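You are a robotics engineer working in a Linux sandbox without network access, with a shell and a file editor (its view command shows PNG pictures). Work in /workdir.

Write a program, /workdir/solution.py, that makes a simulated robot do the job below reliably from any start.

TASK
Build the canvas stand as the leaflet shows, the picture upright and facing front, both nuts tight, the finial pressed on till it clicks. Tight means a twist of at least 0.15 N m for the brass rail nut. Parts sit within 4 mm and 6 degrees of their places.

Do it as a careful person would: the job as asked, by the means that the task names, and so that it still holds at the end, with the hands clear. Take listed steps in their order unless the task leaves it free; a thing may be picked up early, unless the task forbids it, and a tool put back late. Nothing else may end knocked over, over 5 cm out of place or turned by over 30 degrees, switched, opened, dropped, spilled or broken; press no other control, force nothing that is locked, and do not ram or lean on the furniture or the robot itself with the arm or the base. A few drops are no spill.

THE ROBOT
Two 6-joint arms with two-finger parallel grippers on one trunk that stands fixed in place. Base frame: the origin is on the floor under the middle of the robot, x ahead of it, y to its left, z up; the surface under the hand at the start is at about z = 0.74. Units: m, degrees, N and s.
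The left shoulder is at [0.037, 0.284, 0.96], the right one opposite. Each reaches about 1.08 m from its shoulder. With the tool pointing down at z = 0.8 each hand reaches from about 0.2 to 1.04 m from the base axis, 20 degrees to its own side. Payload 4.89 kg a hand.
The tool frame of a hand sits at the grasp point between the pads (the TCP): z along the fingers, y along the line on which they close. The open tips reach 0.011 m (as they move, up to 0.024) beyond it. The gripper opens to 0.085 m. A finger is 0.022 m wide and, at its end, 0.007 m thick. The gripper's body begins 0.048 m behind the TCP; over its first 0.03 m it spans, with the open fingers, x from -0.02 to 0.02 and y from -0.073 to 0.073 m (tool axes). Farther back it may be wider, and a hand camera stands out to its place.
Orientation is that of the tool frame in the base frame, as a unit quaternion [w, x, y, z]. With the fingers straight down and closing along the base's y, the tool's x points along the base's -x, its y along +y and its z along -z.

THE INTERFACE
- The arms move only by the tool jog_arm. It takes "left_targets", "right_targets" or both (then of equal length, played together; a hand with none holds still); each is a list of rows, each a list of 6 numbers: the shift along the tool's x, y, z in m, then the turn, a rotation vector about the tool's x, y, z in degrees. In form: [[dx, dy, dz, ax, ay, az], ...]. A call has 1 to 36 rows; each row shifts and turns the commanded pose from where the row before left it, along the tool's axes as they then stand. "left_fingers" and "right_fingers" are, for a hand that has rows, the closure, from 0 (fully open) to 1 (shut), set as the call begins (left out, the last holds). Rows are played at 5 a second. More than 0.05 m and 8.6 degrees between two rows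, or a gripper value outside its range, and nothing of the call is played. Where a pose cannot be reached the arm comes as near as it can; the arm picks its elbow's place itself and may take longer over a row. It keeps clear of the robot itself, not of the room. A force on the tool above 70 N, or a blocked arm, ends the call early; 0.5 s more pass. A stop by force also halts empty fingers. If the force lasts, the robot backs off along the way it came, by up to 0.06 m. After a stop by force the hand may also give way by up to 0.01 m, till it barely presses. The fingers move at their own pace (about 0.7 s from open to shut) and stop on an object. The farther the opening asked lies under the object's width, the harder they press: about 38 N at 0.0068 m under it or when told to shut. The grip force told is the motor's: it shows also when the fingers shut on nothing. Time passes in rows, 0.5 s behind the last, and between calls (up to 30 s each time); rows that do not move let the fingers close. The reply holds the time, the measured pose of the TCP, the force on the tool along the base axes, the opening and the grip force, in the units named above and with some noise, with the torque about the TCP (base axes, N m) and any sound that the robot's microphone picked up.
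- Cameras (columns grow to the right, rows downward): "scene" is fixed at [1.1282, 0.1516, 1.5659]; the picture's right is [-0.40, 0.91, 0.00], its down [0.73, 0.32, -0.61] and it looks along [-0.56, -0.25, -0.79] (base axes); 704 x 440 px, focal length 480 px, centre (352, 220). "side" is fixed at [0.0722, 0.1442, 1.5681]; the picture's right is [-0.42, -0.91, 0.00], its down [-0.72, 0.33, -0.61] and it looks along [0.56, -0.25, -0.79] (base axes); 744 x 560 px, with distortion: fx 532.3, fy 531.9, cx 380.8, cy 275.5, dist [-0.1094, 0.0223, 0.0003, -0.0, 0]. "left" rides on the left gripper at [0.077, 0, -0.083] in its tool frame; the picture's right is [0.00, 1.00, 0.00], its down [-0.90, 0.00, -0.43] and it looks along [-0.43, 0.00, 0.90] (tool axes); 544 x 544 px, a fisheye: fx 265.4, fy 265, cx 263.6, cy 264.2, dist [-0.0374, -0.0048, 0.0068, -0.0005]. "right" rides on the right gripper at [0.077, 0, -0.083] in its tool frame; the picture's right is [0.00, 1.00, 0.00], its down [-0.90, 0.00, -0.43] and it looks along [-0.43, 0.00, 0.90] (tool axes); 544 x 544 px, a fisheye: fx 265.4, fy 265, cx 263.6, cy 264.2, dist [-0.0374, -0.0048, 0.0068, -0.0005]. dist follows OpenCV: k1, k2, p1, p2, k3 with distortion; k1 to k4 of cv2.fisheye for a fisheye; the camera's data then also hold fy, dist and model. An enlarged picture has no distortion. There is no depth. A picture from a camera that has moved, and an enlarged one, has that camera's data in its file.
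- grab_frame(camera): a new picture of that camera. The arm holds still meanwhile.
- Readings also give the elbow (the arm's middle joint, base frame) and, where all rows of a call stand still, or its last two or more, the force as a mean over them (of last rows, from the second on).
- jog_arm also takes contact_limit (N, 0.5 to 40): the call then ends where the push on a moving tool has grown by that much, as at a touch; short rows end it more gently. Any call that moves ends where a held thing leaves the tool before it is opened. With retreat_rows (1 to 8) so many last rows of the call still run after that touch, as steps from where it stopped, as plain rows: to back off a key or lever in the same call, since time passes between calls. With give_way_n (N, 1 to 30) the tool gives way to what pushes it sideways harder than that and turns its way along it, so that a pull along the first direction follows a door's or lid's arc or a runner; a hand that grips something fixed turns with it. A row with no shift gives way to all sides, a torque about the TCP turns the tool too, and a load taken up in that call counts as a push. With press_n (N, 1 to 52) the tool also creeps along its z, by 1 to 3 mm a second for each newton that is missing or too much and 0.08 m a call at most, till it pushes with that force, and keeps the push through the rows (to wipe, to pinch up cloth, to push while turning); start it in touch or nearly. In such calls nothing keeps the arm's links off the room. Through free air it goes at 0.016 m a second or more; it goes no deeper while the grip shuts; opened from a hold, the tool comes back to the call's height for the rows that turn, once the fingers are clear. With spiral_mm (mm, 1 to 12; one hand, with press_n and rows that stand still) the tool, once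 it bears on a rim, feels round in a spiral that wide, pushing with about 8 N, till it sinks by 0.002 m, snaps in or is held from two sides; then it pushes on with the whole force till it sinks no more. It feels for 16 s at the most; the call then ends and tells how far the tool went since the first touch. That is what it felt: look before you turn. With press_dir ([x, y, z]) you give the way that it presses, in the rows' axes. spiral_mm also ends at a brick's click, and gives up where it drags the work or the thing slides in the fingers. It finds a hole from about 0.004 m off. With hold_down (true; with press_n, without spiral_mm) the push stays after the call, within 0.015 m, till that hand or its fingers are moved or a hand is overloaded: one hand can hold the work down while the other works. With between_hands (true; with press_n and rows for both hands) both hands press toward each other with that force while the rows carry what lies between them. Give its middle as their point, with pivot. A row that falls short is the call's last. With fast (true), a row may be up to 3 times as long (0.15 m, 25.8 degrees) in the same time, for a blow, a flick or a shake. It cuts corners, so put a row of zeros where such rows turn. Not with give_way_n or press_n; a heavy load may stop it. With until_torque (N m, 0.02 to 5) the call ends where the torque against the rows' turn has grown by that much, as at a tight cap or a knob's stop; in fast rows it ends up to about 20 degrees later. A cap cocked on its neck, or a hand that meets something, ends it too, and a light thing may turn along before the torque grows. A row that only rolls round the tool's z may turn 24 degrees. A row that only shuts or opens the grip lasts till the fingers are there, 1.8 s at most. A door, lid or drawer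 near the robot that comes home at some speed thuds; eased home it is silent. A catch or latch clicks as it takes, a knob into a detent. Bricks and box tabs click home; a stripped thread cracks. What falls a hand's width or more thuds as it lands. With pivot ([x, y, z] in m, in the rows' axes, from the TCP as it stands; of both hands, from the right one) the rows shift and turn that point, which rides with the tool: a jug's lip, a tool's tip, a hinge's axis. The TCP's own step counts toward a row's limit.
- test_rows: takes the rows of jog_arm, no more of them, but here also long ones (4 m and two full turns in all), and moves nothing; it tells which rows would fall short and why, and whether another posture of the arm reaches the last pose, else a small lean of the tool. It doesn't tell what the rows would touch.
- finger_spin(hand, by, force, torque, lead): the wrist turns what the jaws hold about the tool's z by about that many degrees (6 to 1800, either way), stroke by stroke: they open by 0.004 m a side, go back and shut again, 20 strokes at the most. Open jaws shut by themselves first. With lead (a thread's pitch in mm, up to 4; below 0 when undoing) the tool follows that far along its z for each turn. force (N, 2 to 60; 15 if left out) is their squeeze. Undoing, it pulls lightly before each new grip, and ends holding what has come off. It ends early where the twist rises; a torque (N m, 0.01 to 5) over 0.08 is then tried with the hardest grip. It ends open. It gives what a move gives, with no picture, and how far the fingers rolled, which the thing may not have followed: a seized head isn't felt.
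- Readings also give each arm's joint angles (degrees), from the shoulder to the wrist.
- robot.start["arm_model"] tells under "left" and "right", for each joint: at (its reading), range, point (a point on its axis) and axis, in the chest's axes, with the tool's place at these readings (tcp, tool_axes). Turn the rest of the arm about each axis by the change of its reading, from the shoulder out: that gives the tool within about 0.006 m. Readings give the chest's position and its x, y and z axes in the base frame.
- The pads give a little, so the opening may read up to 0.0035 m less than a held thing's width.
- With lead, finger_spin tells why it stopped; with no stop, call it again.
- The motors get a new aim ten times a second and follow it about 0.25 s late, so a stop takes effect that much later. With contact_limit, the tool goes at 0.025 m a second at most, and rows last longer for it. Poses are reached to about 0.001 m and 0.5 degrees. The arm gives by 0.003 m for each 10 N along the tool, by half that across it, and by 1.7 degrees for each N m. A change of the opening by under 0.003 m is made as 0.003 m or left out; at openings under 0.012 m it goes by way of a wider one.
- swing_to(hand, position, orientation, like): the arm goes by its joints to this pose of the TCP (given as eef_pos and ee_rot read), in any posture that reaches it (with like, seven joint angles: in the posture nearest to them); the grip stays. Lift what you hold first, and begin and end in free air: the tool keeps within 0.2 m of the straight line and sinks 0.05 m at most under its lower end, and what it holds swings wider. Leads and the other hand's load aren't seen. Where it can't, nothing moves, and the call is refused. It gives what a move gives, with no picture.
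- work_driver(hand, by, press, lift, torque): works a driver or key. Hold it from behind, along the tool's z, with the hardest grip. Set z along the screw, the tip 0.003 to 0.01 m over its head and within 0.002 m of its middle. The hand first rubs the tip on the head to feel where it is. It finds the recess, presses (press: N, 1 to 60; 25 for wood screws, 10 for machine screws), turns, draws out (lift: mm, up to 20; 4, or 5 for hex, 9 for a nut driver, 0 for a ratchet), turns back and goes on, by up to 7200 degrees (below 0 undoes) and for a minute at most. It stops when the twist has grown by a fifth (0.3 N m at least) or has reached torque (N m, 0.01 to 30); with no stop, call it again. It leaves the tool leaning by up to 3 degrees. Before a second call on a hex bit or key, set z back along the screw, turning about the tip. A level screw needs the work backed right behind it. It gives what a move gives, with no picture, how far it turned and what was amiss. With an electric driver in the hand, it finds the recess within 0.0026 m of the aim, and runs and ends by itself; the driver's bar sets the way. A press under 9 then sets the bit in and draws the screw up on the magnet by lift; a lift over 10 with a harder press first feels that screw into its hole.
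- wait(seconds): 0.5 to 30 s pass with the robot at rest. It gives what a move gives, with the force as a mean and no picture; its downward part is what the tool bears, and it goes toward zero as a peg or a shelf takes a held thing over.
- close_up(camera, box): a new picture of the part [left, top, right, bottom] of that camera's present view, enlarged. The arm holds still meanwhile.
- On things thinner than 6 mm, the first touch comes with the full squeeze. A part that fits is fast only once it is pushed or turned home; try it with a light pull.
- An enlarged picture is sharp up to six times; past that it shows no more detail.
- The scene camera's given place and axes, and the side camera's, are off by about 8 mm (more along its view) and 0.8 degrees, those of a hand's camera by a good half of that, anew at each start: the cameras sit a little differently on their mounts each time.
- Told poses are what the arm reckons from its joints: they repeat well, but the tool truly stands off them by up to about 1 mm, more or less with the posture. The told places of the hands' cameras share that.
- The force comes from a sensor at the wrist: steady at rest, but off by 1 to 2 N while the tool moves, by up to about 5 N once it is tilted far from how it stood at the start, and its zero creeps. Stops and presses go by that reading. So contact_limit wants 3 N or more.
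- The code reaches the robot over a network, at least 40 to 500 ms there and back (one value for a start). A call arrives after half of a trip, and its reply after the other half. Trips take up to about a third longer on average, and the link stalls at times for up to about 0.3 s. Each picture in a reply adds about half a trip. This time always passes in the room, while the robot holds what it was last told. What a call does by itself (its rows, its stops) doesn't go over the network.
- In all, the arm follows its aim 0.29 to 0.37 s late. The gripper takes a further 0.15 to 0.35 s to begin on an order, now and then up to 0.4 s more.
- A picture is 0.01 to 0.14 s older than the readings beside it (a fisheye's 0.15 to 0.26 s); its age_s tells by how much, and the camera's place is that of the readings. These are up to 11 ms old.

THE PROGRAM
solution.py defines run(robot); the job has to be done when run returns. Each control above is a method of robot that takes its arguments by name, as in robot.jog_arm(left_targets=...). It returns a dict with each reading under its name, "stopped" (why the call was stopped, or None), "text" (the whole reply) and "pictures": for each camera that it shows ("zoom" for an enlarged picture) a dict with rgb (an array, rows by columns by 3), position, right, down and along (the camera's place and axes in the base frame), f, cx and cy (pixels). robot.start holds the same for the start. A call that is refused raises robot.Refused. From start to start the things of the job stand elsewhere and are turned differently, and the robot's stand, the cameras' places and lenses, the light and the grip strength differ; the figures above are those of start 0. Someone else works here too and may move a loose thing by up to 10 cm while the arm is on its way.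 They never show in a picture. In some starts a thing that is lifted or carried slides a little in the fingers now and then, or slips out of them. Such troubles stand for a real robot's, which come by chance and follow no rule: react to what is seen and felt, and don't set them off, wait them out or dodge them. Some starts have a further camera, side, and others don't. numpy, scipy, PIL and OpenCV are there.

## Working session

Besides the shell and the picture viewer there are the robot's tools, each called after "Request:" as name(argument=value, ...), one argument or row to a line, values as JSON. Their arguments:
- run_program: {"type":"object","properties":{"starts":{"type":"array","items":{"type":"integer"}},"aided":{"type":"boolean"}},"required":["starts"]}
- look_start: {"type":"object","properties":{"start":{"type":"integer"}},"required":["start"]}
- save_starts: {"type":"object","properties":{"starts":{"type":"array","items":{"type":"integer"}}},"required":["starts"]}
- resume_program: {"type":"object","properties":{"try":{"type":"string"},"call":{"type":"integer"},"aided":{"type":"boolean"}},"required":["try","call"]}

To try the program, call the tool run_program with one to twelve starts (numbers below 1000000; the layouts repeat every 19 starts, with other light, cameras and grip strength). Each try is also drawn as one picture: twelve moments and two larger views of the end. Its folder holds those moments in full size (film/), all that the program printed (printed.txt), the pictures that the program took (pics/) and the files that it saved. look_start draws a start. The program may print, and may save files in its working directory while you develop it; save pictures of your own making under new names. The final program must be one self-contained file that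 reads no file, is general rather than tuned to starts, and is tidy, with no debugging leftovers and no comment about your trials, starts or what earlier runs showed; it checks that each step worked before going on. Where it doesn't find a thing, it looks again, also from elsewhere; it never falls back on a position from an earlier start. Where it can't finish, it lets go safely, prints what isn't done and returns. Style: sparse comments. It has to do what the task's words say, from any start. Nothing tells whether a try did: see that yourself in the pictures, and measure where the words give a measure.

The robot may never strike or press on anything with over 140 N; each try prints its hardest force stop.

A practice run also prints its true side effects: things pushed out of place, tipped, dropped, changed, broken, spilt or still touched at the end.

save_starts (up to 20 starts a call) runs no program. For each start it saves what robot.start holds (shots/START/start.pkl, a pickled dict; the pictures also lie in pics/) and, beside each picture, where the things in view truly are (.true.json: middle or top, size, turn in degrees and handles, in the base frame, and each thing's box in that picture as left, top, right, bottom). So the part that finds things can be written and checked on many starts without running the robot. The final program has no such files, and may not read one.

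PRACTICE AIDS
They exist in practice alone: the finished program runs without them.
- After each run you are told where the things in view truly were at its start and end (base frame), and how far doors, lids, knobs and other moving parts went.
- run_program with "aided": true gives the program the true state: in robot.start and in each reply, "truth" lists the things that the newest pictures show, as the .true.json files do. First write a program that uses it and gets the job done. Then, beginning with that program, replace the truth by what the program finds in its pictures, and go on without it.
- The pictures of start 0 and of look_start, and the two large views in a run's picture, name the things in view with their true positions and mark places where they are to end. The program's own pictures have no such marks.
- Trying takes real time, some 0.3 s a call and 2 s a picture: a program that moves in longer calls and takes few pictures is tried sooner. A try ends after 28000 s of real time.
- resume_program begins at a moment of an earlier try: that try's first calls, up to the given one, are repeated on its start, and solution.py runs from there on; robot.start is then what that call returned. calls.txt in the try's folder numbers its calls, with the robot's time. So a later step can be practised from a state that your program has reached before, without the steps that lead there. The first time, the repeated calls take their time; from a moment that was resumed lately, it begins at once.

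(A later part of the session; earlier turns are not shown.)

```bash
cd /workdir && cat src/g_job.py
```

```text
# The job

FIRM, SLIDING, SWUNG = (0.8, 0.5, 0.8, 0.3, 1, 0.3), (3, 0.6, 3, 0.4, 3, 0.4), (4, 0, 7, 0, 6, 0)
HOPS = [(0, 0), (0, 0), (0, 0.7), (0, -0.7), (1, 0), (-1, 0), (0, 1.4), (0, -1.4), (0, 0)]
NUT_TORQUE = 0.2


def lift(part):
    """Small parts are kept lower, since they roll far when they fall."""
    return min(LIFT, 12 + part.shape.radius)


def picture(view, canvas):
    """Whether the view shows the canvas's painted face, and whether its sky is at the canvas's top."""
    T = canvas.chain(view.tools)[-1][1]
    y = 8 * np.sign(carry(inv(T), view.camera[:3, 3])[1])
    points = carry(T, [[(x, y, z) for x in range(-56, 57, 8)] for z in (12, 24, 60, 120, 156, 168)])
    r, g, b = np.moveaxis(view.sample(view.rgb, points, np.nan), -1, 0)
    total = r + g + b + 20
    painted, purple = (r + b - 2 * g) / total, (b - g) / total
    return np.nanmedian(painted) > 0.12, np.nanmedian(purple[4:]) > np.nanmedian(purple[:2])


class Handler(Planner):
    """Picks loose parts up and lays them down."""

    def sight(self, arm, part):
        """Corrects a part's pose from the arm's camera, unless the fingers hide it."""
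        views = self.look((arm, np.r_[part.corners, ball(part.middle, 25)]))
        knob = lying(part, 4) if part.parent is self.table else Knob(part, [2, 2, 2, 2, 2, 2 * bool(part.shape.spins)])
        score, shown = refit(views, [knob], self.things), len(views[0].visible(part, self.things))
        adrift = score.worst < 0.2 and (score.count < 0.75 * shown or norm(knob.value()[:3]) > 6)
        if (adrift or not sure(score)) and shown > 24:
            views[0].prepare([t for t in self.things if t is not part])
            if not plain(refit(views, [knob], self.things, [spot(views, knob, 4)])):
                raise Missing('the %s is not where it was' % part.shape.name)

    def reach_for(self, move, opening):
        """Brings the fingers close to the part, and gives the tool pose for the grip."""
        arm, part = move.arm, move.part

        def tool():
            return skewed((part.pose @ move.spin @ move.grip.T)[None], np.array([move.grip.width]), move.skew)[0]

        arm.fingers(opening)
        self.go(arm, arm.solve(backed(tool(), 70))[0])
        self.sight(arm, part)
        self.make_way(arm, arm.solve(tool()))
        try:
            if arm.line(backed(tool(), 28), 5, 1, contact_limit=8):
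                raise Missing('the fingers met something above the %s' % part.shape.name)
            self.sight(arm, part)
        except Missing:
            arm.line(backed(tool(), 70), 12)
            raise
        return tool()

    def grasp(self, move):
        arm, part, grip = move.arm, move.part, move.grip
        tool = self.reach_for(move, grip.width + OPENING)
        arm.line(backed(tool, -3 * bool(move.skew)), 4 - 2 * bool(move.skew), contact_limit=5)
        if offset(arm.T, tool)[2] < 3:
            arm.fingers(grip.width - 7)
        if not -3.6 < arm.width - grip.width < 2.5 + abs(move.skew) / 5 or arm.squeeze < 8:
            arm.fingers(grip.width + OPENING)
            arm.line(backed(tool, 70), 12)
            raise Missing('the fingers did not get the %s' % part.shape.name)
        arm.held, arm.grasp, arm.source = part, grip, part.pose @ move.spin
        part.T, part.parent = inv(grip.T), arm

    def drag(self, move):
        arm, part = move.arm, move.part
        way = (move.stop - part.pose)[:3, 3]
        tool = self.reach_for(move, 0)
        arm.line(moved(tool, 8 * Z), 5, contact_limit=8)
        arm.nudge(-14 * Z, 2, contact_limit=4)
        arm.nudge(way, 4, press_n=10, press_dir=(-arm.T[2, :3]).tolist())
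        part.put(moved(part.pose, (arm.T - tool)[:3, 3] * [1, 1, 0]), self.table)
        arm.line(backed(moved(arm.T, 10 * Z), 50), 12, 1)
        arm.fingers(40)
        self.refind(part)

    def rake(self, arm, part, start, way, distance):
        mast = arm.held
        self.go(arm, arm.solve(moved(start, LIFT * Z) @ inv(mast.T))[0])
        self.make_way(arm, arm.solve(moved(start, distance * way) @ inv(mast.T)))
        arm.line(start @ inv(mast.T), 5, contact_limit=3.5)
        before = arm.T
        arm.nudge((distance + RAKE_GAP / 2) * way, 5, contact_limit=8)
        part.put(moved(part.pose, max((arm.T - before)[:3, 3] @ way - RAKE_GAP / 2, 0) * way), self.table)
        arm.nudge(LIFT * Z - 10 * way, 12)

    def in_hand(self, arm, views, knobs=()):
        """Corrects the held part's pose, and gives its knob. A slide is believed only where it fits plainly better."""
        part = arm.held
        firm, sliding, swung = (Knob(part, sigma, inv(part.T) @ shift(0, 0, 10)) for sigma in (FIRM, SLIDING, SWUNG))
        share, kept, starts = fit(views, [part], [firm, *knobs], self.things)[part].share, part.T, []
        if share < 0.75 and part.shape.radius > 60:
            for view in views:
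                view.prepare([t for t in self.things if t is not part])
            starts = [spot(views, swung, span) for span in (2, 3, 4)]
        score = refit(views, [sliding, *knobs], self.things, starts) if share < 0.85 else None
        if score and sure(score) and score.share > share + 0.1:
            return Knob(part, FIRM, firm.pivot)
        part.T = kept if share > 0.4 else firm.start
        return firm

    def release(self, arm, parent):
        part, arm.held = arm.held, None
        part.put(part.pose, parent)
        self.withdraw(arm)

    def withdraw(self, arm):
        arm.fingers(arm.grasp.width + OPENING)
        arm.line(backed(arm.T, 70), 12, 1)

    def set_down(self, arm, pose):
        part = arm.held

        def tool(height):
            return moved(pose, height * Z) @ inv(part.T)

        self.go(arm, arm.solve(tool(lift(part)))[0])
        self.in_hand(arm, self.look((arm, part.corners)))
        if not arm.line(tool(10), 5, contact_limit=5):
            arm.line(tool(-6), 1, contact_limit=3.5)
        self.release(arm, self.table)
        part.put(moved(pose, (part.middle - carry(pose, part.shape.middle)) * [1, 1, 0]), self.table)
        part.settle()

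    def gone(self, thing, views):
        """Whether the views show the thing's place, and not the thing."""
        before, shown = thing.T, sum(len(v.visible(thing, self.things)) for v in views) > 50
        absent = shown and fit(views, [thing], [lying(thing, 3)], self.things)[thing].share < 0.35
        thing.T = before
        return absent

    def refind(self, part):
        """Looks for a part that was moved or has fallen: round where it was, and then all over the mat."""
        centre = np.r_[part.middle[:2], self.table.T[2, 3]]
        points = patch(centre, 120 + part.shape.radius)
        side = unit((centre - self.leaflet.middle) * [1, 1, 0] + 150 * Z)
        views = [self.inspect(points, (380, 330, 450), along(way), aim=18) for way in (Z + side, Z)]
        self.things = [t for t in self.things if t is not part]
        others = self.loose()
        while True:
            self.gather(views, square(centre, 140), True)
            self.sweep(True)
            knocked, others = [t for t in others if self.gone(t, views)], []
            if not knocked:
                return self.fence()
            self.things = [t for t in self.things if t not in knocked]


class Job(Handler):
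    def __init__(self, robot):
        super().__init__(robot)
        self.seats, self.watcher, self.busy, self.tried = [], None, None, None

    def stand(self):
        return [self.foot] + [s.part for s in self.seats if s.part]

    def later_views(self, views):
        """The knobs for how far the other views disagree with the first."""
        return [Knob(v.tools[v.arm], 2 * self.slack, start=v.told) for v in views[1:]]

    def observe(self, views, knob, guides=(), play=2):
        """Corrects the poses of the knob's part, the foot and the guides' parts; tells whether the stand was seen."""
        fitted = {s: s.knob(s.part) for s in self.seats if s.part}
        knobs = [knob, lying(self.foot, play, 1, 0.2), *fitted.values(), *self.later_views(views)]
        before = {k.body: k.body.T for k in knobs}
        scores = fit(views, [knob.body] + self.stand(), knobs, self.things)
        steady = any(sure(scores[t]) for t in self.stand())
        for seat, k in fitted.items():
            k.limit(1.7)
            if seat not in guides:
                seat.part.T = before[seat.part]
        if not steady:
            for body, T in before.items():
                body.T = T
        return steady

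    def post_watcher(self, arm, seat):
        """Brings the idle arm's camera to where it sees the first rim from another side."""
        rim, inward, edges = seat.rims[0], seat.inward, seat.shape.edges[:, :3]
        near = edges[norm(edges[:, None] - seat.tips, axis=2).min(1) < 22][:12]
        points = np.r_[seat.mouth(rim, 22), carry(seat.before(rim + 4), near)]
        tools = [seat.before(d) @ inv(arm.held.T) for d in (rim + 4, rim + HOVER, rim / 2, 0)]
        own = unit(carry(tools[0], MOUNT[:3, 3]) - points.mean(0))
        unguided = seat.pose[:3, 0] * (not seat.guided)

        def wish(ways, _):
            return 3 * (ways @ own) ** 2 + 4 * np.abs(ways @ inward + 0.4) + 4 * (ways @ unguided) ** 4

        watcher, far = self.other(arm), 170 + np.ptp(points, axis=0).max() * 0.6
        rolled = [tools[0] @ turn(0, 0, a) for a in range(30, 360, 30) if seat.shape.name == 'nut']
        postures = np.r_[arm.solve(tools + rolled + [backed(tools[-1], 70)]), [arm.q]]
        postures = postures[np.isfinite(postures).all(1)]
        try:
            watcher.travel(self.vantage([watcher], points, (far, 1.3 * far, 1.7 * far), wish, [arm.held], postures)[1])
            self.watcher = watcher
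        except Trouble:
            self.watcher = None
            self.make_way(arm, postures)

    def measure(self, arm, seat, rim, radius=40):
        part, points = arm.held, seat.mouth(rim, radius)
        views = self.look((arm, np.r_[points, part.corners]), *[(self.watcher, points)] * bool(self.watcher))
        knob = self.in_hand(arm, views, self.later_views(views))
        return self.observe(views, knob, [guide for guide, _ in seat.anchors], radius / 25)

    def approach(self, arm, seat):
        """Brings the held part up to the seat's first rim."""
        part, rim = arm.held, seat.rims[0]
        self.go(arm, arm.solve(seat.hover @ inv(part.T))[0])
        self.post_watcher(arm, seat)
        arm.line(seat.hover @ inv(part.T))
        if not self.measure(arm, seat, rim, 80):
            raise Trouble('the stand is not where it was')
        if norm(offset(inv(part.T), arm.grasp.T)) > 4:
            tools, widths = (seat.pose @ inv(part.T))[None], np.array([arm.grasp.width])
            if not np.isfinite(self.access(arm, part, tools, widths, -seat.inward, rim + 12)[0]):
                raise Trouble('the %s has slid too far in the fingers' % part.shape.name)
            arm.line(seat.hover @ inv(part.T), 5, 1, contact_limit=seat.touch + 3)
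            self.measure(arm, seat, rim, 80)
        arm.line(seat.before(rim + 12) @ inv(part.T), 5, 1, contact_limit=seat.touch + 3)
        self.measure(arm, seat, rim)

    def thread(self, arm, seat, rim):
        """Gets the held part past the rim."""
        part = arm.held

        def tool(distance, hop):
            return seat.before(distance) @ shift(*hop, 0) @ inv(part.T)

        for hop in HOPS:
            arm.line(tool(rim + 4, hop), 3, 1, contact_limit=seat.touch + 3)
            self.measure(arm, seat, rim)
            if seat.distance(part) < rim + 9:
                arm.line(tool(rim + 2, hop), 2)
                arm.nudge((seat.distance(part) - max(rim - 6, 0)) * seat.inward, 1, contact_limit=seat.touch)
                if seat.distance(part) < rim - 3:
                    return
            arm.nudge(-7 * seat.inward)
        raise Trouble('the %s does not go in' % part.shape.name)

    def press(self, arm, seat, force):
        arm.nudge((seat.distance(arm.held) + 5 + force / 1.8) * seat.inward, 2, contact_limit=force)

    def push_home(self, arm, seat):
        part = arm.held
        for more in (0, 2, 4):
            self.press(arm, seat, seat.push + more)
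            self.measure(arm, seat, 0)
            if seat.holds(part):
                return
            arm.nudge(-5 * seat.inward)
            if seat.distance(part) > seat.rims[-1] + 2:
                self.thread(arm, seat, min(seat.rims, key=lambda rim: abs(rim + 5 - seat.distance(part))))
            else:
                arm.line(seat.before(seat.distance(part)) @ inv(part.T), 1, 1, contact_limit=seat.touch + 3)
        self.press(arm, seat, seat.push)

    def screw(self, arm, seat):
        """Turns the held nut down its stud till it is tight."""
        self.watcher, nut, arm.held = None, arm.held, None
        height = np.clip(seat.distance(nut), 0, seat.rims[0])
        for _ in range(5):
            nut.put(seat.before(height), self.foot)
            coaxial = frame(carry(nut.pose, arm.grasp.T[:3, 3]), seat.inward, arm.T[:3, 1])
            if norm(offset(arm.T, coaxial)) > 1.5:
                arm.fingers(arm.grasp.width + OPENING)
                arm.line(coaxial, 2, 1, contact_limit=6)
            reply = self.call('finger_spin', hand=arm.name, by=900, force=15, torque=NUT_TORQUE, lead=1)
            tight, height = 'torque asked' in (reply['stopped'] or ''), max(height - 2.5, 0)
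            if tight:
                break
        self.withdraw(arm)
        return tight

    def click(self, arm, seat, snaps):
        """Presses the finial on till it is heard to snap: in the grip first, then with shut fingers on its top."""
        for force in (seat.push, seat.push + 10):
            if self.snaps == snaps:
                self.press(arm, seat, force)
        self.release(arm, self.foot)
        if self.snaps == snaps:
            arm.fingers(0)
            above = frame(carry(seat.pose, (24 + fingertip(0) + 14) * Z), seat.inward, arm.T[:3, 1])
            arm.line(above, 5, 1, contact_limit=8)
            arm.nudge(45 * seat.inward, 2, contact_limit=40)
            arm.line(backed(above, 30), 12)
            arm.fingers(arm.grasp.width + OPENING)
        return self.snaps > snaps

    def insert(self, arm, seat):
        """Takes the held part home, lets go of it, and tells whether it is fast."""
        part, snaps = arm.held, self.snaps
        for rim in seat.rims:
            if seat.distance(part) > rim - 3:
                self.thread(arm, seat, rim)
        if seat.shape.name == 'nut':
            return self.screw(arm, seat)
        if seat.shape.name == 'finial':
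            return self.click(arm, seat, snaps)
        self.push_home(arm, seat)
        self.release(arm, self.foot)
        return True

    def view_seat(self, seat, part, way):
        return self.inspect(seat.extent, 150 + seat.shape.radius * np.array([1.2, 1.8, 2.6]), along(way), ignore=[part])

    def find_on_seat(self, seat, part, views=()):
        """Looks for the part in its seat or on the way there, from elsewhere too if need be."""
        before = part.pose
        starts = [inv(self.foot.pose) @ seat.before(d) for d in np.arange(0, seat.rims[0] + 8, 6)]
        part.put(part.pose, self.foot)
        for way in (None, Z - self.foot.pose[:3, 1], Z + 0.5 * self.foot.pose[:3, 0]):
            if way is not None:
                views = [self.view_seat(seat, part, way)]
            knob = seat.knob(part, 3)
            if views and sure(refit(views, [knob, *self.later_views(views)], self.things, starts)):
                self.observe(views, knob)
                return True
        part.put(before, self.foot)
        return False

    def regrip(self, seat, part, shunned):
        """Takes hold of a part that is on the stand but not home."""
        grips = [g for g in part.shape.grips if seat.suits(g)]
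        costs = {arm: self.grip_costs(arm, part, [part.pose, seat.pose], grips, -seat.inward, 10) for arm in self.arms}
        moves = [Move(cost + g.cost + 2 * shunned.count((arm, id(g))), arm, part, g)
                 for arm in self.arms for cost, g in zip(costs[arm].sum(0), grips)]
        move = min(moves, key=lambda m: m.cost)
        if not np.isfinite(move.cost):
            raise Trouble('no hand gets at the %s on the stand' % part.shape.name)
        return move

    def orient(self, canvas):
        """Turns the canvas's frame so that the picture is on its front, with the purple sky at the top."""
        T = canvas.pose
        first = np.sign((self.foot.middle - canvas.middle) @ T[:3, 1] + 1e3 * T[2, 1])
        for side in (first, -first):
            normal = side * T[:3, 1] + 0.7 * Z
            view = self.inspect(canvas.corners, (300, 360, 430), along(normal), ignore=[canvas])
            if not sure(refit([view], [lying(canvas, 4)], self.things)):
                raise Missing('the canvas is not where it was')
            shown, upright = picture(view, canvas)
            if shown:
                behind = carry(inv(canvas.pose), view.camera[:3, 3])[1] > 0
                flip = turn(0, 180 * (not upright), 0) @ turn(0, 0, 180 * behind)
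                canvas.T = canvas.T @ shift(*canvas.shape.middle) @ flip @ shift(*-canvas.shape.middle)
                canvas.settle()
                return
        raise Trouble('no picture shows on the canvas')

    def find_stand(self):
        view = self.inspect(patch(self.foot.middle, 240), (450, 400, 520), ignore=self.stand(), aim=18)
        others = [t for t in self.things if t not in self.stand()]
        whole = Thing(merged(self.stand()), self.foot.T, self.table)
        likely = self.locate(whole.shape, [view], square(whole.middle, 130), others, pitch=6)[0]
        refit([view], [lying(whole, 3)], others, [likely.T] if likely else [])
        self.foot.T = whole.T

    def unload(self, seat):
        """Takes a held part off the stand and back to where it came from; failing that, lets go of it low."""
        for arm in [a for a in self.arms if a.held]:
            part = arm.held
            try:
                if seat.astray(part) < 12 and seat.distance(part) < seat.rims[0] + HOVER:
                    arm.nudge((seat.distance(part) - seat.rims[0] - HOVER) * seat.inward, 4, contact_limit=15)
                self.set_down(arm, arm.source)
            except Slipped:
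                raise
            except Trouble:
                arm.nudge(-400 * Z, 5, contact_limit=5)
                self.release(arm, self.table)
                raise Missing('the %s could not be taken back' % part.shape.name)

    def attempt(self, seat, shunned, seed):
        """One go at the seat, or one move toward it."""
        if seat.shape.name in self.missing():
            self.sweep(True)
        parts = [t for t in self.things if t.shape is seat.shape and not t.seat]
        if not parts:
            raise Trouble('no %s was found' % seat.shape.name)
        self.busy = next((t for t in parts if t.parent is self.foot), parts[0])
        engaged = self.busy.parent is self.foot
        if seat.shape.name == 'canvas' and not engaged:
            self.orient(self.busy)
        move = self.regrip(seat, self.busy, shunned) if engaged else self.plan(seat, parts, shunned, seed)
        arm, part, source = move.arm, move.part, move.arm.source
        self.busy, self.tried = part, (arm, id(move.grip))
        if not move.grip.width:
            return self.drag(move)
        self.grasp(move)
        if engaged:
            arm.source = source
            self.post_watcher(arm, seat)
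        else:
            arm.nudge(lift(part) * Z, 12)
            if move.stroke:
                self.rake(arm, *move.stroke)
            if move.stop is not None:
                return self.set_down(arm, move.stop)
            self.approach(arm, seat)
        fast = self.insert(arm, seat)
        views = self.look(*[(a, seat.extent) for a in (arm, self.watcher) if a])
        if not seat.guided:
            with suppress(NoWay):
                views.append(self.view_seat(seat, part, Z - self.foot.pose[:3, 1]))
        if not self.find_on_seat(seat, part, views):
            raise Missing('the %s is not in its place' % part.shape.name)
        if fast and seat.holds(part, 3, 2 + engaged):
            seat.part, part.seat = part, seat
            if seat.shape.name == 'nut':  # tightening may turn the whole stand
                self.find_stand()

    def recover(self, seat, trouble):
        """Frees the hands and finds out where things are."""
        part = self.busy
        try:
            self.unload(seat)
        except (Slipped, Missing) as worse:
            trouble = worse
        if isinstance(trouble, Slipped):
            arm = self.tried[0]
            arm.fingers(arm.grasp.width + OPENING)
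            if arm.room(arm.solve(backed(arm.T, 60)), arm.outline(), self.obstacles(part))[0] > 0:
                arm.line(backed(arm.T, 60), 12)
        if not isinstance(trouble, (Slipped, Missing)):
            self.find_stand()
        elif not (part.shape is seat.shape and seat.astray(part) < 30 and self.find_on_seat(seat, part)):
            self.refind(part)

    def step(self, seat):
        shunned, reasons, trouble, self.busy, self.tried = [], [], None, None, None
        for count in range(16):
            try:
                if trouble:
                    self.recover(seat, trouble)
                trouble = None
                self.attempt(seat, shunned, count)
            except Trouble as error:
                print('Setback:', error)
                trouble = error
                if not isinstance(error, Slipped):
                    shunned.append(self.tried)
                    reasons.append(str(error))
                    if reasons.count(str(error)) >= (2 if self.missing() else 4):
                        break
            if seat.part:
                return
        raise Trouble('the %s could not be fitted' % seat.shape.name)

    def review(self):
        """The seats whose parts are seen to be out of place."""
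        points = np.concatenate([t.corners for t in self.stand()])
        views = [self.inspect(points, (330, 400, 480), along(self.foot.pose[:3, :3] @ way), ignore=self.stand())
                 for way in ((0.7, -1, 0.7), (-0.7, -1, 0.7))]
        knobs = [lying(self.foot, 3, 1, 0.2)] + [s.knob(s.part, 2) for s in self.seats]
        scores = fit(views, self.stand(), knobs + self.later_views(views), self.things)
        return [s for s in self.seats if sure(scores[s.part]) and not s.holds(s.part, 4, 4)
                or scores[s.part].share < 0.15 and sum(len(v.visible(s.part, self.things)) for v in views) > 40]

    def build(self):
        self.survey()
        self.seats = leaflet_steps(self.foot)
        for seat in self.seats:
            self.step(seat)
        for seat in self.review():
            print('Not sure that the %s is still in its place.' % seat.shape.name)

    def stand_clear(self):
        for arm in self.arms:
            try:
                if arm.held:
                    self.unload(next(s for s in self.seats if not s.part))
            except Trouble as trouble:
                print('While letting go:', trouble)
            try:
                self.go(arm, arm.rest)
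            except Trouble as trouble:
                print('While drawing back:', trouble)


def run(robot):
    job = Job(robot)
    try:
        job.build()
        print('The canvas stand is built.')
    except Exception as trouble:
        left = [s.shape.name for s in job.seats if not s.part] or LOOSE
        print('Stopped: %s. Not fitted: %s.' % (trouble, ', '.join(left)))
    job.stand_clear()
```

```bash
cd /workdir && cat src/a_geometry.py src/c_arm.py
```

```text
"""Builds the canvas stand. Lengths are in mm, angles in degrees, poses are 4 x 4 matrices."""
import itertools
from collections import namedtuple
from contextlib import contextmanager, suppress
from functools import lru_cache

import cv2
import numpy as np
from scipy.linalg import eigh
from scipy.sparse.csgraph import shortest_path
from scipy.spatial.transform import Rotation

inv, norm = np.linalg.inv, np.linalg.norm
X, Y, Z = np.eye(3)
SAME = np.eye(4)


class Trouble(Exception):
    """A step did not work."""


class Slipped(Trouble):
    """The part is not in the fingers."""


class NoWay(Trouble):
    """An arm has no free way."""


class Missing(Trouble):
    """A part is not where it was."""


# Geometry

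def unit(v):
    return v / norm(v, axis=-1, keepdims=True)


def moved(T, v):
    T = np.array(T)
    T[..., :3, 3] += v
    return T


def shift(x, y, z):
    return moved(SAME, (x, y, z))


def backed(T, distance):
    return T @ shift(0, 0, -distance)


def twist(v):
    """The pose for a shift and a rotation vector; also for rows of them."""
    v = np.asarray(v, float)
    T = np.tile(SAME, v.shape[:-1] + (1, 1))
    T[..., :3, :3] = Rotation.from_rotvec(v[..., 3:], degrees=True).as_matrix()
    return moved(T, v[..., :3])


def turn(x, y, z):
    return twist((0, 0, 0, x, y, z))


def offset(A, B):
    """The shift and the rotation vector from A to B, in A's axes."""
    D = inv(A) @ B
    return np.r_[D[:3, 3], Rotation.from_matrix(D[:3, :3]).as_rotvec(degrees=True)]


def frame(origin, z, y):
    z = unit(np.asarray(z, float))
    x = unit(np.cross(y, z))
    return np.r_[np.c_[x, np.cross(z, x), z, origin], [[0, 0, 0, 1]]]


def carry(T, points):
    return np.asarray(points, float) @ T[:3, :3].T + T[:3, 3]


def about(axis, angles):
    c, s = np.cos(np.radians(angles)), np.sin(np.radians(angles))
    i, j = (axis + 1) % 3, (axis + 2) % 3
    R = np.tile(np.eye(3), (len(c), 1, 1))
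    R[:, i, i], R[:, i, j], R[:, j, i], R[:, j, j] = c, -s, s, c
    return R


def heading(azimuth, elevation=0):
    a, e = np.radians([azimuth, elevation])
    return np.array([np.cos(a) * np.cos(e), np.sin(a) * np.cos(e), np.sin(e)])


class Solid(namedtuple('Solid', 'T half round')):
    """A box, or a cylinder along its z."""

    def at(self, T):
        return Solid(T @ self.T, self.half, self.round)

    def grown(self, by):
        return Solid(self.T, self.half + by, self.round)

    def corners(self):
        if self.round:
            return carry(self.T, [self.half * (heading(a) + s * Z) for a in range(0, 360, 45) for s in (-1, 1)])
        return carry(self.T, self.half * list(itertools.product((-1, 1), repeat=3)))

    def balls(self):
        r = self.half.min()
        axes = [np.linspace(r - h, h - r, 1 + int(np.ceil(2 * (h - r) / max(12, 1.3 * r)))) for h in self.half]
        inner = np.array(list(itertools.product(*axes)))
        if self.round:
            inner = inner[norm(inner[:, :2], axis=1) <= self.half[0] - r + 2]
        return np.r_[np.c_[carry(self.T, inner), np.full(len(inner), r)], np.pad(self.corners(), ((0, 0), (0, 1)))]

    def distance(self, points):
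        d = np.abs((points - self.T[:3, 3]) @ self.T[:3, :3])
        if self.round:
            d = np.stack([np.hypot(d[..., 0], d[..., 1]), d[..., 2]], -1) - self.half[1:]
        else:
            d = d - self.half
        return norm(np.maximum(d, 0), axis=-1) + np.minimum(d.max(-1), 0)

    def entry(self, eye, points, grow=0):
        """At which share of its way to each point a ray from the eye meets the solid."""
        o, d, half = (eye - self.T[:3, 3]) @ self.T[:3, :3], (points - eye) @ self.T[:3, :3] + 1e-9, self.half + grow
        ends = (-half - o) / d, (half - o) / d
        enter, leave = np.minimum(*ends).max(1), np.maximum(*ends).min(1)
        if self.round:
            a = (d[:, :2] ** 2).sum(1)
            mid = -(d[:, :2] @ o[:2]) / a
            span = np.sqrt(np.maximum(mid ** 2 - (o[:2] @ o[:2] - half[0] ** 2) / a, 0))
            enter, leave = np.maximum(enter, mid - span), np.minimum(leave, mid + span)
        return np.where((enter < leave) & (leave > 0), enter, np.inf)


def box(xs, ys, zs, T=SAME):
    ends = np.array([xs, ys, zs], float)
    return Solid(T @ shift(*ends.mean(1)), np.abs(ends[:, 1] - ends[:, 0]) / 2, False)


def rod(a, b, r):
    a, b = np.array([a, b], float)
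    return Solid(frame((a + b) / 2, b - a, [0.31, 0.87, 0.38]), np.array([r, r, norm(b - a) / 2]), True)


def ball(centre, radius):
    return centre + radius * np.r_[np.eye(3), -np.eye(3)]


def patch(centre, half):
    return np.array([centre + half * heading(a) for a in range(0, 360, 45)])


def grid(area, pitch):
    xs, ys = (np.arange(-h, h + 0.1, pitch) for h in area.half[:2])
    return carry(area.T, np.stack(np.meshgrid(xs, ys, [0.0]), -1).reshape(-1, 3))


def some(rows, count):
    return rows[np.linspace(0, len(rows) - 1, min(len(rows), count)).astype(int)]


def clearance(solids, points, radii, cap=30.0):
    """For each row of balls, the smallest gap to the solids."""
    gaps = np.full(points.shape[:2], cap)
    bounds = np.float32([sign * points[..., k] - radii - cap for sign in (1, -1) for k in range(3)])
    extremes = bounds.min(2), bounds.min(1)
    for solid in solids:
        span = np.abs(solid.T[:3, :3]) @ solid.half
        limits = np.float32(np.r_[span + solid.T[:3, 3], span - solid.T[:3, 3]])[:, None]
        rows, balls = (np.flatnonzero((e < limits).all(0)) for e in extremes)
        if len(rows) and len(balls):
            i, j = np.nonzero((bounds[:, rows][:, :, balls] < limits[..., None]).all(0))
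            i, j = rows[i], balls[j]
            gaps[i, j] = np.minimum(gaps[i, j], solid.distance(points[i, j]) - radii[j])
    return gaps.min(1)


class Body:
    """A pose relative to a parent."""

    def __init__(self, T, parent=None):
        self.T, self.parent = T, parent

    def chain(self, tools):
        parent = tools.get(self.parent, self.parent)
        links = parent.chain(tools) if parent else []
        return links + [(self, links[-1][1] @ self.T if links else self.T)]

    @property
    def pose(self):
        return self.chain({})[-1][1]

    def put(self, pose, parent):
        self.T, self.parent = inv(parent.pose) @ pose, parent
# The arms: kinematics, clearance, routes and moves

DOWN = np.diag([-1.0, 1, -1])
MOUNT = frame((76.8, 0, -83), heading(180, 64.5), -heading(0, 25.5))
JOINT_RANGE = np.array([[-55, 72], [-70, 105], [10, 158], [-58, 265], [12, 168], [-170, 170]])
JOINT_LEVER = np.array([12, 12, 8, 5, 5, 3])
LINK_RADII = np.array([62, 58, 62, 48, 42, 42, 42])


class Arm(Body):
    def __init__(self, cell, name, side):
        super().__init__(SAME)
        self.cell, self.name, self.side = cell, name, side
        self.lens = Body(MOUNT, self)
        self.fisheye = cell.robot.start['pictures'][name]
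        self.held, self.grasp, self.source, self.trim, self.bumps = None, None, None, SAME, []
        self.base = np.array([60.0, 420 * side, 960])
        self.read(cell.robot.start)
        self.rest, self.trail = np.array([-35.0, 0, 75, 75, 90, 0]), [self.q]

    def read(self, reply):
        w, x, y, z = reply[self.name + '_ee_rot']
        self.T = shift(*np.multiply(reply[self.name + '_eef_pos'], 1000))
        self.T[:3, :3] = Rotation.from_quat([x, y, z, w]).as_matrix()
        self.T = self.T @ self.trim
        self.q = np.delete(reply[self.name + '_joint angles'], 2)
        self.width = reply[self.name + '_gripper_width'] * 1000
        self.squeeze = reply[self.name + '_grasp_force']
        self.force = np.array(reply[self.name + '_ft_force'])

    def posture(self, q):
        """The tool poses and the ends of the links for rows of joint angles."""
        q, s = np.atleast_2d(q), self.side
        pan = about(2, -s * q[:, 0])
        out = s * pan[:, :, 1]
        elbow = self.base + 425 * (pan @ about(1, q[:, 1]))[:, :, 2]
        wrist = elbow + 392 * (pan @ about(1, q[:, 1] + q[:, 2]))[:, :, 2]
        F = pan @ about(1, q[:, 1] + q[:, 2] - q[:, 3])
        knuckle = wrist - 134 * out
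        hand = knuckle + 100 * F[:, :, 0]
        T = np.tile(SAME, (len(q), 1, 1))
        T[:, :3, :3] = F @ about(0, s * (q[:, 4] - 90)) @ about(2, s * q[:, 5]) @ DOWN
        z = T[:, :3, 2]
        T[:, :3, 3] = hand + 242 * z
        links = [(self.base - 165 * out, self.base + out), (self.base - 138 * out, elbow - 138 * out),
                 (elbow - 165 * out, elbow + 15 * out), (elbow, wrist), (wrist + 25 * out, knuckle),
                 (knuckle - 25 * F[:, :, 0], hand), (hand - 30 * z, hand + 40 * z)]
        return T, np.moveaxis(np.array(links), 2, 0)

    def solve(self, T):
        """Rows of joint angles for tool poses, NaN where there are none."""
        T, s = np.reshape(T, (-1, 4, 4)), self.side
        hand = T[:, :3, 3] - 242 * T[:, :3, 2] - self.base
        with np.errstate(invalid='ignore'):
            pan = np.degrees(np.arctan2(hand[:, 1], hand[:, 0]) + np.arcsin(s * 134 / norm(hand[:, :2], axis=1)))
            back = about(2, -pan)
            R, hand = back @ T[:, :3, :3] @ DOWN, (back @ hand[:, :, None])[:, :, 0]
            pitch = np.arctan2(R[:, 0, 2], R[:, 2, 2])
            x, z = hand[:, 0] - 100 * np.cos(pitch), hand[:, 2] + 100 * np.sin(pitch)
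            bend = np.arccos((x ** 2 + z ** 2 - 425 ** 2 - 392 ** 2) / (2 * 425 * 392))
            lean = np.arctan2(x, z) - np.arctan2(392 * np.sin(bend), 425 + 392 * np.cos(bend))
            q = np.c_[-s * pan, np.degrees(np.c_[lean, bend, lean + bend - pitch,
                                                 np.pi / 2 - s * np.arcsin(np.clip(R[:, 1, 2], -1, 1)),
                                                 s * np.arctan2(R[:, 1, 0], R[:, 1, 1])])]
            q[:, 3] = (q[:, 3] + 77) % 360 - 77
            q[~((q >= JOINT_RANGE[:, 0]) & (q <= JOINT_RANGE[:, 1])).all(1)] = np.nan
        return q

    def solids(self, q=None, width=None):
        T, links = self.posture(self.q if q is None else q)
        rods = [rod(a - 0.7 * r * unit(b - a), b + 0.7 * r * unit(b - a), r) for (a, b), r in zip(links[0], LINK_RADII)]
        return rods + [s.at(self.T if q is None else T[0]) for s in gripper(self.width if width is None else width)]

    def bulk(self, q=None):
        """What the other arm has to keep out of."""
        load = self.held.solids(self.posture(self.q if q is None else q)[0][0] @ self.held.T) if self.held else []
        return [s.grown(22) for s in self.solids(q) + load]

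    def outline(self):
        """Balls that fill the hand and what it holds."""
        balls = gripper_balls(round(self.width))
        if self.held:
            load = self.held.shape.balls
            return np.r_[balls, np.c_[carry(self.held.T, load[:, :3]), load[:, 3]]]
        return balls

    def room(self, q, balls, solids):
        """The gap to the solids, less a reserve for the links; far below zero for rows without a posture."""
        q = np.atleast_2d(q)
        gaps, ok = np.full(len(q), -99.0), np.isfinite(q).all(1)
        if not ok.any():
            return gaps
        T, links = self.posture(q[ok])
        hand = balls[:, :3] @ T[:, :3, :3].transpose(0, 2, 1) + T[:, None, :3, 3]
        spots = [(k, t) for k, n in enumerate((0, 10, 5, 12, 6, 5, 4)) for t in np.linspace(0.2 * (k == 1), 1, n)]
        k, t = np.array(spots).T
        k = k.astype(int)
        arm = links[:, k, 0] + t[:, None] * (links[:, k, 1] - links[:, k, 0])
        gap = clearance(solids, np.concatenate([hand, arm], 1), np.r_[balls[:, 3], LINK_RADII[k] + 10])
        for k in range(4):
            a, d = links[:, k, :1], links[:, k, 1:] - links[:, k, :1]
            rel = hand[:, ::3] - a
            rel -= d * np.clip((rel * d).sum(2, keepdims=True) / (d * d).sum(2, keepdims=True), 0, 1)
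            gap = np.minimum(gap, (norm(rel, axis=2) - balls[::3, 3]).min(1) - LINK_RADII[k] - 30)
        gaps[ok] = np.min([gap] + [norm((q[ok] - bump) * JOINT_LEVER, axis=1) - 50 for bump in self.bumps], 0)
        return gaps

    def effort(self, q):
        """Grows near the ends of the joints' ranges."""
        spare = np.minimum(q - JOINT_RANGE[:, 0], JOINT_RANGE[:, 1] - q)
        return (np.maximum(1 - spare / 18, 0) ** 2).sum(-1)

    def load_at(self, q):
        """Where the middle of the held part is for rows of joint angles."""
        return self.posture(q)[0][:, :3] @ np.r_[carry(self.held.T, self.held.shape.middle), 1]

    def low_postures(self, ends, rng, count=150):
        """Postures between the ends that have the held part just over the table."""
        places, turns = (np.interp(rng.uniform(-0.4, 1.4, (count, 1)), (0, 1), (0, 1)) for _ in range(2))
        first, last = self.load_at(ends)
        middles = rng.normal(first + places * (last - first), 60)
        middles[:, 2] = self.cell.table.T[2, 3] + rng.uniform(30, 150 + self.held.shape.radius, count)
        q = ends[0] + turns * (ends[1] - ends[0])
        return self.solve(moved(self.posture(q)[0], middles - self.load_at(q)))

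    def routes(self, goal, tries):
        """Routes of straight legs through the joints' space, one for each count of trial postures and margin."""
        balls, solids = self.outline(), self.cell.obstacles(self.held) + self.cell.other(self).bulk()
        ends = np.array([self.q, goal])
        slack = self.room(ends, balls, solids)

        def free(q):
            away = norm((q[:, None] - ends) * JOINT_LEVER, axis=2)
            return self.room(q, balls, solids) >= np.minimum((slack - 2 + 0.08 * away).min(1), margin)

        def between(a, b):
            return np.linspace(a, b, 2 + int(norm((b - a) * JOINT_LEVER) / 12))

        lifted = self.solve([backed(moved(T, up * Z), back) for T in self.posture(ends)[0]
                             for up in (0, 50, 130, 250) for back in (0, 60, 150) if up or back])
        rng = np.random.default_rng(0)
        for count, margin in tries:
            mix = rng.dirichlet((0.6, 0.6, 0.6), count) @ np.r_[ends, [self.rest]]
            jitter = twist(rng.normal(0, (70, 70, 70, 18, 18, 30), (count, 6)))
            near = self.solve(moved(self.posture(ends)[0][:, None] @ jitter, 60 * Z))
            nodes = np.r_[lifted, self.trail[-10:], [self.rest], near, np.clip(rng.normal(mix, 18), *JOINT_RANGE.T)]
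            nodes = np.r_[nodes, self.low_postures(ends, rng)] if self.held else nodes
            nodes = np.r_[ends, nodes[free(nodes)]]
            p = self.posture(nodes)[0][:, :3, 3]
            steps = np.abs(nodes[:, None] - nodes)
            cost = np.maximum(norm(p[:, None] - p, axis=2) / 42, steps.max(2) / 8) + steps.sum(2) / 60 + 1.5
            if self.held:
                passed = [nodes[:, None] + t * (nodes - nodes[:, None]) for t in (0.03, 0.35, 0.65, 0.97)]
                cost *= sum(self.cell.hazard(self.load_at(q.reshape(-1, 6))).reshape(cost.shape) for q in passed)
            proven = set()
            for _ in range(60 + 2 * count):
                before = shortest_path(cost, indices=1, return_predecessors=True)[1]
                if before[0] < 0:
                    break
                path = [0]
                while path[-1] != 1:
                    path.append(before[path[-1]])
                for i, j in zip(path, path[1:]):
                    if (i, j) not in proven and not free(between(nodes[i], nodes[j])).all():
                        cost[i, j] = cost[j, i] = 0
                        break
                    proven.add((i, j))
                else:
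                    yield [between(nodes[i], nodes[j]) for i, j in zip(path, path[1:])]
                    break

    def route(self, goal):
        """The roomiest route to be had. A part is carried low over the mat if it can be."""
        for tries in (((0, 20), (30, 20), (30, 12), (150, 12)), ((150, 7),)):
            detours = []
            for legs in self.routes(goal, tries):
                risks = self.cell.hazard(self.load_at(np.concatenate(legs))) if self.held else np.ones(1)
                if risks.max() < 2.5 * max(risks[0], risks[-1]):
                    return legs
                detours.append((risks.sum(), legs))
            if detours:
                return min(detours, key=lambda d: d[0])[1]
        raise NoWay('no free way for the %s arm' % self.name)

    def call(self, tool, **arguments):
        reply = self.cell.call(tool, **arguments)
        if self.held and reply['stopped'] and 'contact_limit' not in arguments:
            self.cell.call('wait', seconds=0.5)
        if self.held and (self.width < self.grasp.width - 4.5 or self.squeeze < 4):
            self.held.put(self.held.pose, self.cell.table)
            self.held = None
            raise Slipped('the part left the fingers')
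        return reply

    def play(self, poses, **options):
        """Goes through the poses, a row each, and tells whether it was stopped."""
        rows = [(offset(a, b) * np.repeat([0.001, 1], 3)).tolist() for a, b in zip([self.T] + poses, poses)]
        return any(self.call('jog_arm', **{self.name + '_targets': rows[i:i + 36]}, **options)['stopped']
                   for i in range(0, len(rows), 36))

    def line(self, goal, step=25, settle=0, **options):
        v = offset(self.T, goal)
        count = int(np.ceil(max(norm(v[:3]) / step, norm(v[3:]) / min(7, step / 2), 1)))
        return self.play([self.T @ twist(v * k / count) for k in range(1, count + 1)] + [goal] * settle, **options)

    def nudge(self, v, step=25, **options):
        return self.line(moved(self.T, v), step, **options)

    def travel(self, q, settle=2):
        if not np.isfinite(q).all():
            raise Trouble('a place is beyond the %s arm' % self.name)
        for _ in range(2):
            if np.abs(self.q - q).max() < 1:
                return
            poses = [self.T]
            for leg in self.route(q):
                fine = self.posture(np.linspace(leg[0], leg[-1], 2 * len(leg)))[0]
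                for T, ahead in zip(fine, fine[1:]):
                    v = offset(poses[-1], ahead)
                    if norm(v[:3]) > 46 or norm(v[3:]) > 8.3:
                        poses.append(T)
                poses += [fine[-1]] * 2
                self.trail.append(leg[0])
            if self.play(poses[1:] + poses[-1:] * (settle - 1)) or norm(self.force) > 17:
                self.bumps.append(self.q)
                reached = np.argmin([norm(offset(self.T, T)) for T in poses])
                for T in poses[:reached][:-6:-1]:
                    self.line(T)
                raise Trouble('the %s arm met something on its way' % self.name)
        if np.abs(self.q - q).max() > 3:
            raise Trouble('the %s arm did not get where it was sent' % self.name)

    def window(self, points):
        """The box of the fisheye picture whose enlargement shows the points, with a margin."""
        p = carry(inv(self.lens.pose), points)
        xy = np.clip(p[:, :2] / np.maximum(p[:, 2:], 0.3 * norm(p[:, :2], axis=1, keepdims=True)), -1.4, 1.4)
        half = np.clip(0.54 * np.ptp(xy, axis=0).max(), 0.18, 1.1)
        middle = np.clip((xy.min(0) + xy.max(0)) / 2, half - 1.4, 1.4 - half)
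        corners, c = middle + half * np.array([[[-1, -1], [-1, 1], [1, -1], [1, 1]]]), self.fisheye
        K = np.array([[c['f'], 0, c['cx']], [0, c['fy'], c['cy']], [0, 0, 1]])
        u, v = cv2.fisheye.distortPoints(corners, K, np.array(c['dist'], float))[0].T
        edges = u[:2].max(), v[::2].max(), u[2:].min(), v[1::2].min()
        return [int(np.clip(e, 0, size)) for e, size in zip(edges, 2 * c['rgb'].shape[1::-1])]

    def fingers(self, width):
        closure = float(np.clip(1 - width / 85.5, 0, 1))
        self.call('jog_arm', **{self.name + '_targets': [[0] * 6], self.name + '_fingers': closure})
```

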